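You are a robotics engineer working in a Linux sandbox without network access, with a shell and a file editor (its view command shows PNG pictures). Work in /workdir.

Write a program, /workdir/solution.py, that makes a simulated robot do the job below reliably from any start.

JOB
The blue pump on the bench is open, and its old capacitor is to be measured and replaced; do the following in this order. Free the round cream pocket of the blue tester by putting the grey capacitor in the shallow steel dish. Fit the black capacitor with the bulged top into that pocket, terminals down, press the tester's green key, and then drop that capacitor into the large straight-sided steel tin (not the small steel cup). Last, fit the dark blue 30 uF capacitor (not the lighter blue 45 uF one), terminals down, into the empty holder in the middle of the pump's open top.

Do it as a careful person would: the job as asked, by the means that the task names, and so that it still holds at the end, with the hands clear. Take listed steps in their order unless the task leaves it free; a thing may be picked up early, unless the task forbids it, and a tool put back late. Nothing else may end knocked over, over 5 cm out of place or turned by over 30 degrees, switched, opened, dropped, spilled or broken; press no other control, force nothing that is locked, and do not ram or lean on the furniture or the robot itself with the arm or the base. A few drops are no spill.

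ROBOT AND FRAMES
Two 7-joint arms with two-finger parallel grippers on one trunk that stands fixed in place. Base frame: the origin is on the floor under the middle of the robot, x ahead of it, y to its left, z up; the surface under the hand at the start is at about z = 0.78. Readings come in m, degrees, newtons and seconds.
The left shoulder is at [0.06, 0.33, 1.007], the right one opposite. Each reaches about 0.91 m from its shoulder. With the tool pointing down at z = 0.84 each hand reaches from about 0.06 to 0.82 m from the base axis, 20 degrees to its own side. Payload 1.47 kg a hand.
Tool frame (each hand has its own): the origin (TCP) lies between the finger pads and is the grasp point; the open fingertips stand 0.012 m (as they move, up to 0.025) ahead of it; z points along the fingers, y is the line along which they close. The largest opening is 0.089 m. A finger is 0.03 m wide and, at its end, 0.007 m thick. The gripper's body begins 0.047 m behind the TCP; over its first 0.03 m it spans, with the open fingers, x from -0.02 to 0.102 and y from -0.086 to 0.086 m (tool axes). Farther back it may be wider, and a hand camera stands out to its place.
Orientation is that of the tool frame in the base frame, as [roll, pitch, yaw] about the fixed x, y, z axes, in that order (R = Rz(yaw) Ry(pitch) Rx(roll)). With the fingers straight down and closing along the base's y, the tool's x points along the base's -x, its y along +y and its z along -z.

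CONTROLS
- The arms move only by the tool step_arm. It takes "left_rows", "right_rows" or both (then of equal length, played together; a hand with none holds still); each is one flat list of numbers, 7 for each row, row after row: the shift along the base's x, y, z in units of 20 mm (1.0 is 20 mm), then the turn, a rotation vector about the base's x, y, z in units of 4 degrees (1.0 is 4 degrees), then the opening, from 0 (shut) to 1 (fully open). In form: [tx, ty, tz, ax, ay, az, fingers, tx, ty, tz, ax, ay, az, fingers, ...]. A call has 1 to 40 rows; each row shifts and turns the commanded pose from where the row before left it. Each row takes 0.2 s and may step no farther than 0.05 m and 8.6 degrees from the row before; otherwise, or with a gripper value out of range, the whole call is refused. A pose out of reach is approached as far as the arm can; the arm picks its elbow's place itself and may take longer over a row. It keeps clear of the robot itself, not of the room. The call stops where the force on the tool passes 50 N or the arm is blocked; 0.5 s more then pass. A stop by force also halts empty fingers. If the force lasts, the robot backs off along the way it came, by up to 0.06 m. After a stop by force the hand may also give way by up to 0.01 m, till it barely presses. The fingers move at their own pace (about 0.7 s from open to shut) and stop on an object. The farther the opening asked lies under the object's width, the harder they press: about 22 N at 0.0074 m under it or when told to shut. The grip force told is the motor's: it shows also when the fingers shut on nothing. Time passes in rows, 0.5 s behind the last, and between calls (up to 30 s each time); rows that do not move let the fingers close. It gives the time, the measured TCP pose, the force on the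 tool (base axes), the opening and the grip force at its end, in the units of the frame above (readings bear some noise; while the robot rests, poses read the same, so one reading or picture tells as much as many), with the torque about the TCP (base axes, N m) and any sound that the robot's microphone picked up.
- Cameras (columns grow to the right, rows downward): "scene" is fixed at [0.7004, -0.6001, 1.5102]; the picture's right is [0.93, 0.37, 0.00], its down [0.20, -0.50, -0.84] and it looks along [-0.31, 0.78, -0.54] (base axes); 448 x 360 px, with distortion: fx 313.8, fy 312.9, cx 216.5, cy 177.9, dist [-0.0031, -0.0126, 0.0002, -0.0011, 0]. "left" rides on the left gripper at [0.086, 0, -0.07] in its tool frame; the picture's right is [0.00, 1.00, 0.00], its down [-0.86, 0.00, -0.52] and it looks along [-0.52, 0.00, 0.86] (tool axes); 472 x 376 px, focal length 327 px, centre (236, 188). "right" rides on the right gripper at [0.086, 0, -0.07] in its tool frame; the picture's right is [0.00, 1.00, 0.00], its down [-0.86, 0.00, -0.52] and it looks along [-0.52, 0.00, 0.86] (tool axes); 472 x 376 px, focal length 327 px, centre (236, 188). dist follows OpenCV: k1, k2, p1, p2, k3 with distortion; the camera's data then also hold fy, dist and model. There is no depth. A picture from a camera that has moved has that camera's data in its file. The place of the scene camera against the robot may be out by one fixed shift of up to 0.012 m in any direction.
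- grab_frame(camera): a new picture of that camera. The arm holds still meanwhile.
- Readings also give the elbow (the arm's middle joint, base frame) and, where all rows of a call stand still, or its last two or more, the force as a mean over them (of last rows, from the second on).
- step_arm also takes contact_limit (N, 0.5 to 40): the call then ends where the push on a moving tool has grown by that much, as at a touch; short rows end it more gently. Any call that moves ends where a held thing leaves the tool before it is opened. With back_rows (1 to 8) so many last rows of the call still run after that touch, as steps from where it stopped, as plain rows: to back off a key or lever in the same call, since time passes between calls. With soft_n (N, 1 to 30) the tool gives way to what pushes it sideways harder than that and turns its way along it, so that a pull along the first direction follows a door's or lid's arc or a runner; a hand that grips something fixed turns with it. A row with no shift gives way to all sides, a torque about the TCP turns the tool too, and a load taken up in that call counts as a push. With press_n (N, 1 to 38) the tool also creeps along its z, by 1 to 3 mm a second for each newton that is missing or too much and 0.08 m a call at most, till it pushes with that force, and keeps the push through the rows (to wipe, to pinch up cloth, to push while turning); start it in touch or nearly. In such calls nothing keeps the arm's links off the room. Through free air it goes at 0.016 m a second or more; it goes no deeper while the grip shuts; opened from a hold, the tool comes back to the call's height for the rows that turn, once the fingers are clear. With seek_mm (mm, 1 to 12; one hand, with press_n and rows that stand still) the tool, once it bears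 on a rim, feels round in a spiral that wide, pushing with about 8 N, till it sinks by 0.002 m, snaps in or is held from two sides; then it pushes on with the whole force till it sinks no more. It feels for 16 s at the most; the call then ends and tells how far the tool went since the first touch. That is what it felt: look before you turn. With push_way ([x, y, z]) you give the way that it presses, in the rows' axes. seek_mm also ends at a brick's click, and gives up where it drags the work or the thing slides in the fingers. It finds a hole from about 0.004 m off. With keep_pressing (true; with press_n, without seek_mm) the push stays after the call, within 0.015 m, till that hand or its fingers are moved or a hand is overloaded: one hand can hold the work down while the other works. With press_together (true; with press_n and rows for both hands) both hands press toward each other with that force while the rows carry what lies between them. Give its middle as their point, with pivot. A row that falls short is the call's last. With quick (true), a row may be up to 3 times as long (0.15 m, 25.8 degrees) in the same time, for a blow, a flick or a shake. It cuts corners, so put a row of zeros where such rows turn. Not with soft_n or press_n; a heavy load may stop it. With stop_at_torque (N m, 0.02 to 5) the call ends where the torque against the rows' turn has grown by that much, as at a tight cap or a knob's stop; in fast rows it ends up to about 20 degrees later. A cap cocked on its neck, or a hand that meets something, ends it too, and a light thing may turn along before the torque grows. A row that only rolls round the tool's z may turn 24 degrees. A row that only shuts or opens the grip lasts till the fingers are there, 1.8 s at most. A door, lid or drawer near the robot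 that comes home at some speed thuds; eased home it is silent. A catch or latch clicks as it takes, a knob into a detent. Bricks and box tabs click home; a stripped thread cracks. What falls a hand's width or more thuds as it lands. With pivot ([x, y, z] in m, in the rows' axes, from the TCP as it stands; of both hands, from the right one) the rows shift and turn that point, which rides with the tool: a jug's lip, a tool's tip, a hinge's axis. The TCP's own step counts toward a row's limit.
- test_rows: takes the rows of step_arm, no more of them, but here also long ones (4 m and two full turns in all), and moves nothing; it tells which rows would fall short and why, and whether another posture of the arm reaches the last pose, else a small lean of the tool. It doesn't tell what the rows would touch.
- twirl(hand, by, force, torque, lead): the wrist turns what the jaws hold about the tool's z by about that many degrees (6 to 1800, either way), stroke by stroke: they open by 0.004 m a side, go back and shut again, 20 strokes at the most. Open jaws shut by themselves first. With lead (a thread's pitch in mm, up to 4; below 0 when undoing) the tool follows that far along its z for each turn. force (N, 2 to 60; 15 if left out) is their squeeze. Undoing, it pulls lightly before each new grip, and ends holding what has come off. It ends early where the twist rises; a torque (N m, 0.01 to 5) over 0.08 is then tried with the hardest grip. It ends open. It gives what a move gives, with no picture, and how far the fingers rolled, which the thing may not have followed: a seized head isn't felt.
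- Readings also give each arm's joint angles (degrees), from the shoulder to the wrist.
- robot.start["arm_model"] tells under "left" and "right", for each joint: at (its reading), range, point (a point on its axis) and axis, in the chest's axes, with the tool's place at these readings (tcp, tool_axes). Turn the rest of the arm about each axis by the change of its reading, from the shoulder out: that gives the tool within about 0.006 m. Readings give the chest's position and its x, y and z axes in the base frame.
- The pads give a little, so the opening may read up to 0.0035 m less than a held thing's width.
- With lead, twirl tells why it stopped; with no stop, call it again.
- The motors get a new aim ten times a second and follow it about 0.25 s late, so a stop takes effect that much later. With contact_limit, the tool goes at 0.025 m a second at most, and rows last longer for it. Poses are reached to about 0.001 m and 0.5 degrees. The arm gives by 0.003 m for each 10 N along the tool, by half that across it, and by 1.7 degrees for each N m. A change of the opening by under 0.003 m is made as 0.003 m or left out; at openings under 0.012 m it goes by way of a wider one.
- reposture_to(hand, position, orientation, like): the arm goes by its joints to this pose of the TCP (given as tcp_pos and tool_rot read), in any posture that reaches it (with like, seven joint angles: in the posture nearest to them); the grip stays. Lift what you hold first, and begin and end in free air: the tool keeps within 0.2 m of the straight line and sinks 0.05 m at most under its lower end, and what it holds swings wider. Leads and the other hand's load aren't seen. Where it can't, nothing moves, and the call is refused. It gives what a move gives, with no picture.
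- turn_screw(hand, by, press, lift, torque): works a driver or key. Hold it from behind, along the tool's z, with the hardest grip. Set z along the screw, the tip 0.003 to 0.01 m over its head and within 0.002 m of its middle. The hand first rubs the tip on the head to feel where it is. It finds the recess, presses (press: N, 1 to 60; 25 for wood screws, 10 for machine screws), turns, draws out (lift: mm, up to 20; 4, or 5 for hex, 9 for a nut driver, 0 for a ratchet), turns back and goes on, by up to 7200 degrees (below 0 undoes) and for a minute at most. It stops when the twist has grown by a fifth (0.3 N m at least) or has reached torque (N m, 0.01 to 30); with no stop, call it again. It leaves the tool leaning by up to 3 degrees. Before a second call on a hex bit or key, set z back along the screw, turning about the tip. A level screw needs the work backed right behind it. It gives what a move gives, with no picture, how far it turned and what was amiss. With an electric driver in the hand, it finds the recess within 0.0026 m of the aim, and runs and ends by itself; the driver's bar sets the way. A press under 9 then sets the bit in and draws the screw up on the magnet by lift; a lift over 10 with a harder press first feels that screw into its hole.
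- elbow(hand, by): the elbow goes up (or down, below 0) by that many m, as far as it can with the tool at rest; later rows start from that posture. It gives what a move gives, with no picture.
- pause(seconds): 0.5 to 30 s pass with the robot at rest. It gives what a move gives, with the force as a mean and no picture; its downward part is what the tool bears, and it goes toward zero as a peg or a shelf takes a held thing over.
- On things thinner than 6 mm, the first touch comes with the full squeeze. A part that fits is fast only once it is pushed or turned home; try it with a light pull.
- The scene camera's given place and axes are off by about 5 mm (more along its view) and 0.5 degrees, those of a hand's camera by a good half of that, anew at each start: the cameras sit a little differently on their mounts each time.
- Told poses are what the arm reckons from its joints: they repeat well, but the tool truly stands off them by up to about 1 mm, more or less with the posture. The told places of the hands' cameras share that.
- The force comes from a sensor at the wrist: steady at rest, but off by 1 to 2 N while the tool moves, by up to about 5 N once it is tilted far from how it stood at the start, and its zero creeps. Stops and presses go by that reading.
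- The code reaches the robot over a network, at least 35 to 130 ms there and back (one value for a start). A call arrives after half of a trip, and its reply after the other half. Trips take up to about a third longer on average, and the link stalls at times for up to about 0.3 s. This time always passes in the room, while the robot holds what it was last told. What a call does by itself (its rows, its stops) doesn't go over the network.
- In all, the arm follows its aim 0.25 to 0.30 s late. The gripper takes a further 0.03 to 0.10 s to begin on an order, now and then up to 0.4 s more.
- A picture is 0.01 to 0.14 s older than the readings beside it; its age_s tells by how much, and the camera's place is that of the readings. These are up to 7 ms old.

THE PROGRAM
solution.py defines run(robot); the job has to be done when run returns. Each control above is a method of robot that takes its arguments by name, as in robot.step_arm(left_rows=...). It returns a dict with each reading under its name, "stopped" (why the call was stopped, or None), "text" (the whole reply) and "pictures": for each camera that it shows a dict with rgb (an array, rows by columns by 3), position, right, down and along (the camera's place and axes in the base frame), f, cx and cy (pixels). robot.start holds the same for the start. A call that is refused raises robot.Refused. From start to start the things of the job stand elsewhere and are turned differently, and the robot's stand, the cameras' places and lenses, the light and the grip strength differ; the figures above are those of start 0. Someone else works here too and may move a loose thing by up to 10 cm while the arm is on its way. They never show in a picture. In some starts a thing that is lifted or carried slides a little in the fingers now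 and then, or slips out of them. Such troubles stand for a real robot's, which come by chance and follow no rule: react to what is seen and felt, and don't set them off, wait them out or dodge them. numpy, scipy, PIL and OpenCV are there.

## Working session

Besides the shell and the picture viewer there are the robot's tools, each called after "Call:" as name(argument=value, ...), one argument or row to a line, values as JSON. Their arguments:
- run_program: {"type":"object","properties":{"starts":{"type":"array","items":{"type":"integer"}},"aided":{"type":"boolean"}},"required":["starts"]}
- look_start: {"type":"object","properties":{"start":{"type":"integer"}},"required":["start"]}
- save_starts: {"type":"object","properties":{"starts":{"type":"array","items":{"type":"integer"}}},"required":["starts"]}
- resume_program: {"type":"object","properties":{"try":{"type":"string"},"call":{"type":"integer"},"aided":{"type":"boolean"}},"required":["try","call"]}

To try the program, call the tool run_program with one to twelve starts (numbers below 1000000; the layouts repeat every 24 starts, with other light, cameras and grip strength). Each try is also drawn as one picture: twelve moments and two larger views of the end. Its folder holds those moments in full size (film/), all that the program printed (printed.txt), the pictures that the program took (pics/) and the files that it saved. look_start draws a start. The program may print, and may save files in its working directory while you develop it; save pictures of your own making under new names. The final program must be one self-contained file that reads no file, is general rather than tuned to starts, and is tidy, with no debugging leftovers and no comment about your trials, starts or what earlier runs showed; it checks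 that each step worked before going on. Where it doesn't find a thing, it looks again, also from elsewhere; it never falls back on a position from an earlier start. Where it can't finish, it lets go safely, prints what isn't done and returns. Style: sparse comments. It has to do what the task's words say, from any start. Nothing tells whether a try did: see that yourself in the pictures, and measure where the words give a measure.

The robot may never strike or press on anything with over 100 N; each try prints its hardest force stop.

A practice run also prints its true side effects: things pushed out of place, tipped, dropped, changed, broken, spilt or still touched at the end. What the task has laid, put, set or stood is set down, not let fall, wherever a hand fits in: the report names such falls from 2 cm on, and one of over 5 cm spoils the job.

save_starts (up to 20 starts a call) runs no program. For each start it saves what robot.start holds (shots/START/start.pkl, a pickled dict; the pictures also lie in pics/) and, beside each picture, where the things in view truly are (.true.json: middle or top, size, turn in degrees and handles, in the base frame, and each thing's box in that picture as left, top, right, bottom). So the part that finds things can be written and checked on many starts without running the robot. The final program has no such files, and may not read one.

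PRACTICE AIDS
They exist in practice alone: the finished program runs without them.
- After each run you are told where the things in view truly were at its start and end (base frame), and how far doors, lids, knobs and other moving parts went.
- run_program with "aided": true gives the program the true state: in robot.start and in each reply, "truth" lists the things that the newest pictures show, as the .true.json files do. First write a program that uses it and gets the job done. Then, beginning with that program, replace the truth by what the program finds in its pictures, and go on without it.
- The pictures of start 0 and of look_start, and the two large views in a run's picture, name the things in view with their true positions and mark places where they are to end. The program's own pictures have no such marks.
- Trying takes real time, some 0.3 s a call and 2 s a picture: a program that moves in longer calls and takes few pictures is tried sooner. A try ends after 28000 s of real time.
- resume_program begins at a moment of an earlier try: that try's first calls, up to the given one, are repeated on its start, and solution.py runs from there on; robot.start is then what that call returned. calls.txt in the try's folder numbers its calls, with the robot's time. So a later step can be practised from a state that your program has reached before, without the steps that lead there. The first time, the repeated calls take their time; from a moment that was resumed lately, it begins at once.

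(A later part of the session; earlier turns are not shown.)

Call:
run_program(
  starts=[132,133,134,135,136,137,138,139,140,141,142,143],
)

```text
start 132: the program ran to its end; ended at 193 s after 117 calls; force stops 0; side effects: none; picture: runs/033_start132/film.png
truly, at the start (base frame, m): grey used capacitor middle [0.7, -0.085, 0.843], turned -90.0 degrees; nut dish middle [0.564, -0.266, 0.801], turned 76.0 degrees; bulged capacitor middle [0.495, -0.017, 0.825], turned -126.0 degrees; pocket of the capacitor tester top [0.7, -0.085, 0.801], turned -90.0 degrees; green test key middle [0.7, -0.18, 0.836], slid to -0.0 (shut 0.0, open 0.004); scrap tin middle [0.356, 0.154, 0.825], turned 144.0 degrees; new dark blue thirty microfarad capacitor middle [0.395, 0.004, 0.822], turned 1.0 degrees; blue pump capacitor holder top [0.6, 0.24, 1.049], turned -90.0 degrees; blue submersible pump middle [0.598, 0.201, 0.947], turned -90.0 degrees; blue pump cord middle [0.646, 0.091, 0.923]
truly, at the end (base frame, m): grey used capacitor middle [0.564, -0.266, 0.836], turned -135.0 degrees; nut dish middle [0.564, -0.266, 0.801], turned 76.0 degrees; bulged capacitor middle [0.357, 0.154, 0.829], turned -77.0 degrees; pocket of the capacitor tester top [0.7, -0.085, 0.801], turned -90.0 degrees; green test key middle [0.7, -0.18, 0.836], slid to -0.0 (shut 0.0, open 0.004); scrap tin middle [0.356, 0.154, 0.825], turned 144.0 degrees; new dark blue thirty microfarad capacitor middle [0.6, 0.241, 1.091], turned 36.0 degrees
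truly, parts that move: green test key slides from 0 (shut) to 4 (open) mm: -0 at the start, -0 to 3.7 on the way, -0 at the end; blue pump impeller turns from 0 (shut) to 360 (open) degrees: 0 at the start, 0 to 0 on the way, 0 at the end; orange breaker lever turns from -32 (shut) to 32 (open) degrees: -32 at the start, -32 to -32 on the way, -32 at the end
The job is done.

start 133: the program ran to its end; ended at 182 s after 112 calls; force stops 0; side effects: none; picture: runs/033_start133/film.png
truly, at the start (base frame, m): grey used capacitor middle [0.75, -0.435, 0.843], turned -90.0 degrees; nut dish middle [0.539, -0.625, 0.801], turned -83.0 degrees; bulged capacitor middle [0.448, -0.504, 0.825], turned 11.0 degrees; pocket of the capacitor tester top [0.75, -0.435, 0.801], turned -90.0 degrees; green test key middle [0.75, -0.53, 0.836], slid to -0.0 (shut 0.0, open 0.004); scrap tin middle [0.369, -0.214, 0.825], turned 64.0 degrees; new dark blue thirty microfarad capacitor middle [0.555, -0.333, 0.822], turned -96.0 degrees
truly, at the end (base frame, m): grey used capacitor middle [0.539, -0.626, 0.836], turned -107.0 degrees; nut dish middle [0.539, -0.625, 0.801], turned -83.0 degrees; bulged capacitor middle [0.368, -0.215, 0.829], turned 39.0 degrees; pocket of the capacitor tester top [0.75, -0.435, 0.801], turned -90.0 degrees; green test key middle [0.75, -0.53, 0.836], slid to -0.0 (shut 0.0, open 0.004); scrap tin middle [0.369, -0.214, 0.825], turned 64.0 degrees; new dark blue thirty microfarad capacitor middle [0.65, -0.109, 1.091], turned -90.0 degrees
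truly, parts that move: green test key slides from 0 (shut) to 4 (open) mm: -0 at the start, -0 to 3.7 on the way, -0 at the end; right bench drawer slides from 0 (shut) to 330 (open) mm: 0 at the start, 0 to 0 on the way, 0 at the end
The job is done.

start 134: the program ran to its end; ended at 199 s after 115 calls; force stops 0; side effects: none; picture: runs/033_start134/film.png
truly, at the start (base frame, m): grey used capacitor middle [0.65, -0.035, 0.843], turned -90.0 degrees; nut dish middle [0.51, -0.229, 0.801], turned 176.0 degrees; bulged capacitor middle [0.516, -0.106, 0.825], turned 83.0 degrees; pocket of the capacitor tester top [0.65, -0.035, 0.801], turned -90.0 degrees; green test key middle [0.65, -0.13, 0.836], slid to -0.0 (shut 0.0, open 0.004); scrap tin middle [0.295, 0.17, 0.825], turned -9.0 degrees; new dark blue thirty microfarad capacitor middle [0.368, 0.03, 0.822], turned -116.0 degrees; blue submersible pump middle [0.548, 0.251, 0.947], turned -90.0 degrees; blue pump cord middle [0.598, 0.139, 0.921]
truly, at the end (base frame, m): grey used capacitor middle [0.511, -0.229, 0.836], turned -141.0 degrees; nut dish middle [0.51, -0.229, 0.801], turned 176.0 degrees; bulged capacitor middle [0.298, 0.171, 0.829], turned 162.0 degrees; pocket of the capacitor tester top [0.65, -0.035, 0.801], turned -90.0 degrees; green test key middle [0.65, -0.13, 0.836], slid to -0.0 (shut 0.0, open 0.004); scrap tin middle [0.295, 0.17, 0.825], turned -9.0 degrees; new dark blue thirty microfarad capacitor middle [0.551, 0.291, 1.091], turned -75.0 degrees
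truly, parts that move: green test key slides from 0 (shut) to 4 (open) mm: -0 at the start, -0 to 3.6 on the way, -0 at the end; orange breaker lever turns from -32 (shut) to 32 (open) degrees: -32 at the start, -32 to -32 on the way, -32 at the end; blue pump impeller turns from 0 (shut) to 360 (open) degrees: 0 at the start, 0 to 0 on the way, 0 at the end
The job is done.

start 135: the program ran to its end; ended at 176 s after 110 calls; force stops 0; side effects: none; picture: runs/033_start135/film.png
truly, at the start (base frame, m): grey used capacitor middle [0.7, -0.235, 0.843], turned -90.0 degrees; nut dish middle [0.454, -0.471, 0.801], turned 150.0 degrees; bulged capacitor middle [0.579, -0.306, 0.825], turned -77.0 degrees; pocket of the capacitor tester top [0.7, -0.235, 0.801], turned -90.0 degrees; green test key middle [0.7, -0.33, 0.836], slid to -0.0 (shut 0.0, open 0.004); scrap tin middle [0.379, 0.026, 0.825], turned -144.0 degrees; new dark blue thirty microfarad capacitor middle [0.478, -0.22, 0.822], turned 62.0 degrees; blue pump capacitor holder top [0.6, 0.09, 1.049], turned -90.0 degrees; blue submersible pump middle [0.598, 0.051, 0.947], turned -90.0 degrees
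truly, at the end (base frame, m): grey used capacitor middle [0.455, -0.47, 0.836], turned -124.0 degrees; nut dish middle [0.454, -0.471, 0.801], turned 150.0 degrees; bulged capacitor middle [0.402, 0.029, 0.832], turned -37.0 degrees; pocket of the capacitor tester top [0.7, -0.235, 0.801], turned -90.0 degrees; green test key middle [0.7, -0.33, 0.836], slid to -0.0 (shut 0.0, open 0.004); scrap tin middle [0.38, 0.026, 0.825], turned -144.0 degrees; new dark blue thirty microfarad capacitor middle [0.6, 0.089, 1.091], turned 84.0 degrees; blue pump capacitor holder top [0.6, 0.09, 1.049], turned -90.0 degrees
truly, parts that move: green test key slides from 0 (shut) to 4 (open) mm: -0 at the start, -0 to 3.8 on the way, -0 at the end; orange breaker lever turns from -32 (shut) to 32 (open) degrees: -32 at the start, -32 to -32 on the way, -32 at the end; blue pump impeller turns from 0 (shut) to 360 (open) degrees: 0 at the start, 0 to 0 on the way, 0 at the end
The job is done.

start 136: the program ran to its end; ended at 245 s after 148 calls; force stops 0; side effects: none; picture: runs/033_start136/film.png
truly, at the start (base frame, m): grey used capacitor middle [0.515, -0.7, 0.843], turned 180.0 degrees; nut dish middle [0.344, -0.483, 0.801], turned 59.0 degrees; bulged capacitor middle [0.489, -0.619, 0.825], turned 133.0 degrees; pocket of the capacitor tester top [0.515, -0.7, 0.801], turned 180.0 degrees; green test key middle [0.42, -0.7, 0.836], slid to -0.0 (shut 0.0, open 0.004); scrap tin middle [0.743, -0.326, 0.825], turned 87.0 degrees; new dark blue thirty microfarad capacitor middle [0.543, -0.382, 0.822], turned -110.0 degrees
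truly, at the end (base frame, m): grey used capacitor middle [0.345, -0.483, 0.836], turned -163.0 degrees; nut dish middle [0.344, -0.483, 0.801], turned 59.0 degrees; bulged capacitor middle [0.763, -0.34, 0.832], turned -99.0 degrees; pocket of the capacitor tester top [0.515, -0.7, 0.801], turned 180.0 degrees; green test key middle [0.42, -0.7, 0.836], slid to -0.0 (shut 0.0, open 0.004); scrap tin middle [0.744, -0.327, 0.825], turned 87.0 degrees; new dark blue thirty microfarad capacitor middle [0.84, -0.6, 1.091], turned -114.0 degrees
truly, parts that move: green test key slides from 0 (shut) to 4 (open) mm: -0 at the start, -0 to 4 on the way, -0 at the end; orange breaker lever turns from -32 (shut) to 32 (open) degrees: -32 at the start, -32 to -32 on the way, -32 at the end; right bench drawer slides from 0 (shut) to 330 (open) mm: 0 at the start, 0 to 0 on the way, 0 at the end; blue pump impeller turns from 0 (shut) to 360 (open) degrees: 0 at the start, 0 to 0 on the way, 0 at the end
The job is done.

start 137: the program ran to its end; ended at 204 s after 117 calls; force stops 0; side effects: none; picture: runs/033_start137/film.png
truly, at the start (base frame, m): grey used capacitor middle [0.7, 0.015, 0.843], turned -90.0 degrees; nut dish middle [0.562, -0.18, 0.801], turned 29.0 degrees; bulged capacitor middle [0.513, 0.076, 0.825], turned -104.0 degrees; pocket of the capacitor tester top [0.7, 0.015, 0.801], turned -90.0 degrees; green test key middle [0.7, -0.08, 0.836], slid to -0.0 (shut 0.0, open 0.004); scrap tin middle [0.356, 0.328, 0.825], turned -63.0 degrees; new dark blue thirty microfarad capacitor middle [0.376, 0.095, 0.822], turned 158.0 degrees; blue pump capacitor holder top [0.6, 0.34, 1.049], turned -90.0 degrees
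truly, at the end (base frame, m): grey used capacitor middle [0.563, -0.181, 0.836], turned -135.0 degrees; nut dish middle [0.562, -0.18, 0.801], turned 29.0 degrees; bulged capacitor middle [0.359, 0.329, 0.829], turned -29.0 degrees; pocket of the capacitor tester top [0.7, 0.015, 0.801], turned -90.0 degrees; green test key middle [0.7, -0.08, 0.836], slid to -0.0 (shut 0.0, open 0.004); scrap tin middle [0.356, 0.328, 0.825], turned -63.0 degrees; new dark blue thirty microfarad capacitor middle [0.602, 0.34, 1.091], turned -171.0 degrees
truly, parts that move: green test key slides from 0 (shut) to 4 (open) mm: -0 at the start, -0 to 3.5 on the way, -0 at the end; orange breaker lever turns from -32 (shut) to 32 (open) degrees: -32 at the start, -32 to -32 on the way, -32 at the end; blue pump impeller turns from 0 (shut) to 360 (open) degrees: 0 at the start, 0 to 0 on the way, 0 at the end
The job is done.

start 138: the program ran to its end; ended at 192 s after 114 calls; force stops 0; side effects: none; picture: runs/033_start138/film.png
truly, at the start (base frame, m): grey used capacitor middle [0.65, -0.035, 0.843], turned -90.0 degrees; nut dish middle [0.499, -0.249, 0.801], turned 69.0 degrees; bulged capacitor middle [0.508, -0.029, 0.825], turned 103.0 degrees; pocket of the capacitor tester top [0.65, -0.035, 0.801], turned -90.0 degrees; green test key middle [0.65, -0.13, 0.836], slid to -0.0 (shut 0.0, open 0.004); scrap tin middle [0.348, 0.181, 0.825], turned -37.0 degrees; new dark blue thirty microfarad capacitor middle [0.421, 0.025, 0.822], turned 107.0 degrees; blue pump capacitor holder top [0.55, 0.29, 1.049], turned -90.0 degrees
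truly, at the end (base frame, m): grey used capacitor middle [0.5, -0.25, 0.836], turned -143.0 degrees; nut dish middle [0.499, -0.249, 0.801], turned 69.0 degrees; bulged capacitor middle [0.349, 0.181, 0.829], turned 178.0 degrees; pocket of the capacitor tester top [0.65, -0.035, 0.801], turned -90.0 degrees; green test key middle [0.65, -0.13, 0.836], slid to -0.0 (shut 0.0, open 0.004); scrap tin middle [0.348, 0.181, 0.825], turned -37.0 degrees; new dark blue thirty microfarad capacitor middle [0.549, 0.29, 1.091], turned 147.0 degrees; blue pump capacitor holder top [0.55, 0.29, 1.049], turned -90.0 degrees
truly, parts that move: green test key slides from 0 (shut) to 4 (open) mm: -0 at the start, -0 to 4 on the way, -0 at the end; orange breaker lever turns from -32 (shut) to 32 (open) degrees: -32 at the start, -32 to -32 on the way, -32 at the end; blue pump impeller turns from 0 (shut) to 360 (open) degrees: 0 at the start, 0 to 0 on the way, 0 at the end; right bench drawer slides from 0 (shut) to 330 (open) mm: 0 at the start, 0 to 0 on the way, 0 at the end
The job is done.

start 139: the program ran to its end; ended at 178 s after 110 calls; force stops 0; side effects: none; picture: runs/033_start139/film.png
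truly, at the start (base frame, m): grey used capacitor middle [0.7, -0.135, 0.843], turned -90.0 degrees; nut dish middle [0.505, -0.353, 0.801], turned -68.0 degrees; bulged capacitor middle [0.537, -0.168, 0.825], turned -125.0 degrees; pocket of the capacitor tester top [0.7, -0.135, 0.801], turned -90.0 degrees; green test key middle [0.7, -0.23, 0.836], slid to -0.0 (shut 0.0, open 0.004); scrap tin middle [0.335, 0.099, 0.825], turned 2.0 degrees; new dark blue thirty microfarad capacitor middle [0.395, -0.072, 0.822], turned 97.0 degrees; blue submersible pump middle [0.598, 0.151, 0.947], turned -90.0 degrees; blue pump cord middle [0.646, 0.041, 0.923]
truly, at the end (base frame, m): grey used capacitor middle [0.506, -0.355, 0.836], turned -102.0 degrees; nut dish middle [0.505, -0.353, 0.801], turned -68.0 degrees; bulged capacitor middle [0.349, 0.116, 0.832], turned -74.0 degrees; pocket of the capacitor tester top [0.7, -0.135, 0.801], turned -90.0 degrees; green test key middle [0.7, -0.23, 0.836], slid to -0.0 (shut 0.0, open 0.004); scrap tin middle [0.335, 0.099, 0.825], turned 2.0 degrees; new dark blue thirty microfarad capacitor middle [0.601, 0.19, 1.091], turned 123.0 degrees
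truly, parts that move: green test key slides from 0 (shut) to 4 (open) mm: -0 at the start, -0 to 4 on the way, -0 at the end; orange breaker lever turns from -32 (shut) to 32 (open) degrees: -32 at the start, -32 to -32 on the way, -32 at the end; blue pump impeller turns from 0 (shut) to 360 (open) degrees: 0 at the start, 0 to 0 on the way, 0 at the end
The job is done.

start 140: the program ran to its end; ended at 175 s after 111 calls; force stops 0; side effects: none; picture: runs/033_start140/film.png
truly, at the start (base frame, m): grey used capacitor middle [0.7, -0.285, 0.843], turned -90.0 degrees; nut dish middle [0.497, -0.44, 0.801], turned 58.0 degrees; bulged capacitor middle [0.578, -0.288, 0.825], turned -31.0 degrees; pocket of the capacitor tester top [0.7, -0.285, 0.801], turned -90.0 degrees; green test key middle [0.7, -0.38, 0.836], slid to -0.0 (shut 0.0, open 0.004); scrap tin middle [0.312, -0.039, 0.825], turned -144.0 degrees; new dark blue thirty microfarad capacitor middle [0.456, -0.076, 0.822], turned -101.0 degrees; blue pump capacitor holder top [0.6, 0.04, 1.049], turned -90.0 degrees; blue submersible pump middle [0.598, 0.001, 0.947], turned -90.0 degrees
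truly, at the end (base frame, m): grey used capacitor middle [0.497, -0.441, 0.836], turned -107.0 degrees; nut dish middle [0.497, -0.44, 0.801], turned 58.0 degrees; bulged capacitor middle [0.323, -0.018, 0.832], turned 17.0 degrees; pocket of the capacitor tester top [0.7, -0.285, 0.801], turned -90.0 degrees; green test key middle [0.7, -0.38, 0.836], slid to -0.0 (shut 0.0, open 0.004); scrap tin middle [0.312, -0.039, 0.825], turned -144.0 degrees; new dark blue thirty microfarad capacitor middle [0.599, 0.039, 1.091], turned -98.0 degrees; blue pump capacitor holder top [0.6, 0.04, 1.049], turned -90.0 degrees
truly, parts that move: green test key slides from 0 (shut) to 4 (open) mm: -0 at the start, -0 to 3.6 on the way, -0 at the end; orange breaker lever turns from -32 (shut) to 32 (open) degrees: -32 at the start, -32 to -32 on the way, -32 at the end; right bench drawer slides from 0 (shut) to 330 (open) mm: 0 at the start, 0 to 0 on the way, 0 at the end
The job is done.

start 141: the program ran to its end; ended at 179 s after 116 calls; force stops 0; side effects: none; picture: runs/033_start141/film.png
truly, at the start (base frame, m): grey used capacitor middle [0.718, -0.555, 0.843], turned -135.0 degrees; nut dish middle [0.342, -0.474, 0.801], turned 1.0 degrees; bulged capacitor middle [0.484, -0.376, 0.825], turned -63.0 degrees; pocket of the capacitor tester top [0.718, -0.555, 0.801], turned -135.0 degrees; green test key middle [0.651, -0.622, 0.836], slid to -0.0 (shut 0.0, open 0.004); scrap tin middle [0.651, -0.113, 0.825], turned -58.0 degrees; new dark blue thirty microfarad capacitor middle [0.531, -0.291, 0.822], turned -80.0 degrees; blue pump capacitor holder top [0.877, -0.255, 1.049], turned -135.0 degrees
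truly, at the end (base frame, m): grey used capacitor middle [0.342, -0.476, 0.836], turned -70.0 degrees; nut dish middle [0.342, -0.474, 0.801], turned 1.0 degrees; bulged capacitor middle [0.663, -0.119, 0.829], turned -83.0 degrees; pocket of the capacitor tester top [0.718, -0.555, 0.801], turned -135.0 degrees; green test key middle [0.651, -0.622, 0.836], slid to -0.0 (shut 0.0, open 0.004); scrap tin middle [0.651, -0.113, 0.825], turned -58.0 degrees; new dark blue thirty microfarad capacitor middle [0.876, -0.253, 1.091], turned -59.0 degrees; blue pump capacitor holder top [0.877, -0.255, 1.049], turned -135.0 degrees
truly, parts that move: green test key slides from 0 (shut) to 4 (open) mm: -0 at the start, -0 to 4 on the way, -0 at the end; blue pump impeller turns from 0 (shut) to 360 (open) degrees: 0 at the start, 0 to 0 on the way, 0 at the end; right bench drawer slides from 0 (shut) to 330 (open) mm: 0 at the start, 0 to 0 on the way, 0 at the end
The job is done.

start 142: the program ran to its end; ended at 185 s after 113 calls; force stops 0; side effects: none; picture: runs/033_start142/film.png
truly, at the start (base frame, m): grey used capacitor middle [0.8, 0.215, 0.843], turned -90.0 degrees; nut dish middle [0.634, -0.029, 0.801], turned -27.0 degrees; bulged capacitor middle [0.645, 0.136, 0.825], turned 173.0 degrees; pocket of the capacitor tester top [0.8, 0.215, 0.801], turned -90.0 degrees; green test key middle [0.8, 0.12, 0.836], slid to -0.0 (shut 0.0, open 0.004); scrap tin middle [0.497, 0.484, 0.825], turned -105.0 degrees; new dark blue thirty microfarad capacitor middle [0.604, 0.282, 0.822], turned -59.0 degrees
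truly, at the end (base frame, m): grey used capacitor middle [0.634, -0.03, 0.836], turned -107.0 degrees; nut dish middle [0.634, -0.029, 0.801], turned -27.0 degrees; bulged capacitor middle [0.521, 0.479, 0.832], turned 166.0 degrees; pocket of the capacitor tester top [0.8, 0.215, 0.801], turned -90.0 degrees; green test key middle [0.8, 0.12, 0.836], slid to -0.0 (shut 0.0, open 0.004); scrap tin middle [0.5, 0.484, 0.825], turned -105.0 degrees; new dark blue thirty microfarad capacitor middle [0.7, 0.54, 1.091], turned -56.0 degrees
truly, parts that move: green test key slides from 0 (shut) to 4 (open) mm: -0 at the start, -0 to 3.6 on the way, -0 at the end; blue pump impeller turns from 0 (shut) to 360 (open) degrees: 0 at the start, 0 to 0 on the way, 0 at the end; right bench drawer slides from 0 (shut) to 330 (open) mm: 0 at the start, 0 to 0 on the way, 0 at the end
The job is done.

start 143: the program ran to its end; ended at 195 s after 115 calls; force stops 0; side effects: none; picture: runs/033_start143/film.png
truly, at the start (base frame, m): grey used capacitor middle [0.7, -0.085, 0.843], turned -90.0 degrees; nut dish middle [0.493, -0.266, 0.801], turned -159.0 degrees; bulged capacitor middle [0.422, -0.037, 0.825], turned -120.0 degrees; pocket of the capacitor tester top [0.7, -0.085, 0.801], turned -90.0 degrees; green test key middle [0.7, -0.18, 0.836], slid to -0.0 (shut 0.0, open 0.004); scrap tin middle [0.351, 0.163, 0.825], turned 161.0 degrees; new dark blue thirty microfarad capacitor middle [0.508, 0.031, 0.822], turned -24.0 degrees; blue pump capacitor holder top [0.6, 0.24, 1.049], turned -90.0 degrees
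truly, at the end (base frame, m): grey used capacitor middle [0.493, -0.267, 0.836], turned -144.0 degrees; nut dish middle [0.493, -0.266, 0.801], turned -159.0 degrees; bulged capacitor middle [0.346, 0.161, 0.829], turned -96.0 degrees; pocket of the capacitor tester top [0.7, -0.085, 0.801], turned -90.0 degrees; green test key middle [0.7, -0.18, 0.836], slid to -0.0 (shut 0.0, open 0.004); scrap tin middle [0.351, 0.163, 0.825], turned 161.0 degrees; new dark blue thirty microfarad capacitor middle [0.599, 0.24, 1.091], turned -22.0 degrees; blue pump capacitor holder top [0.6, 0.24, 1.049], turned -90.0 degrees
truly, parts that move: green test key slides from 0 (shut) to 4 (open) mm: -0 at the start, -0 to 4 on the way, -0 at the end; blue pump impeller turns from 0 (shut) to 360 (open) degrees: 0 at the start, 0 to 0 on the way, 0 at the end; orange breaker lever turns from -32 (shut) to 32 (open) degrees: -32 at the start, -32 to -32 on the way, -32 at the end; right bench drawer slides from 0 (shut) to 330 (open) mm: 0 at the start, 0 to 0 on the way, 0 at the end
The job is done.
```

```bash
cd /workdir; python tools/ends.py runs/032_start* runs/033_start*; cmp solution.py runs/033_start143/solution.py && echo "same file as tried"; grep -n 'open(\|pickle\|truth\|INJECT\|FORCED\|traceback\|^import\|^from' solution.py; grep -n 'print(' solution.py | cut -c1-130; awk 'length>120' solution.py | wc -l; grep -c slipped runs/03[23]_start*/printed.txt | grep -v ':0'
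```

```text
same file as tried
2:from dataclasses import dataclass
4:import cv2
5:import numpy as np
6:from scipy.spatial.transform import Rotation
1223:                print(f"no view from here: {why}")
1276:                        print(f"no closer view: {why}")
1483:                print(why)
1523:                print(why)
1537:                print(why)
1551:            print(f"Giving up: {why}.")
1553:        print("Not done: " + "; ".join(words for words, _ in steps) + "." if steps else "The job is done.")
0
runs/032_start127/printed.txt:1
runs/032_start128/printed.txt:1
```

View /workdir/v/a1.png

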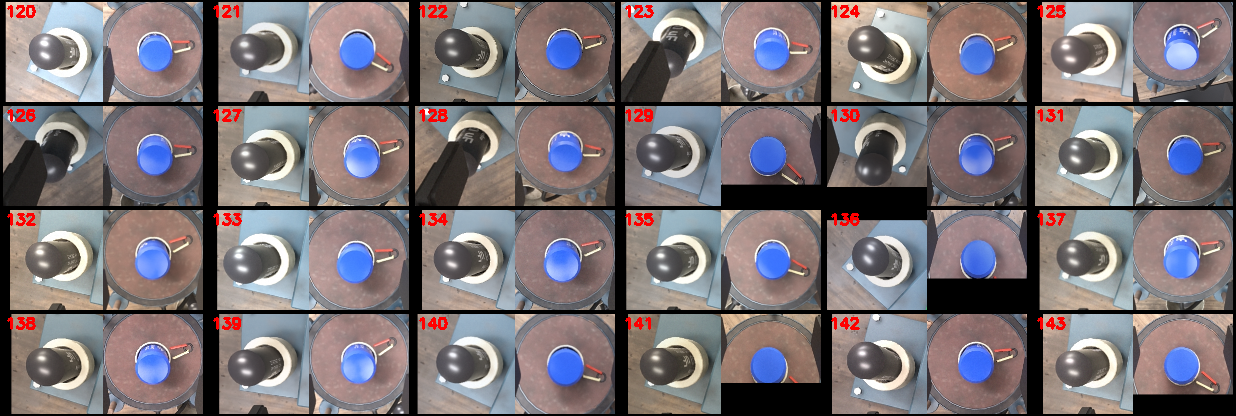

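```bash
cd /workdir && cat src/[a-f]_*.py | cmp - solution.py && echo "identical to build" && python3 -c "import ast;ast.parse(open('solution.py').read());print('parses')" && wc -l solution.py && ls -l --time-style=full-iso solution.py && grep -nE "open\(|pickle|truth|np\.load|imread|imwrite|json" solution.py; echo "grep done"
```

```text
identical to build
parses
1557 solution.py
-rw-r--r-- 1 agent agent 77437 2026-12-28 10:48:13.861662518 +0000 solution.py
grep done
```

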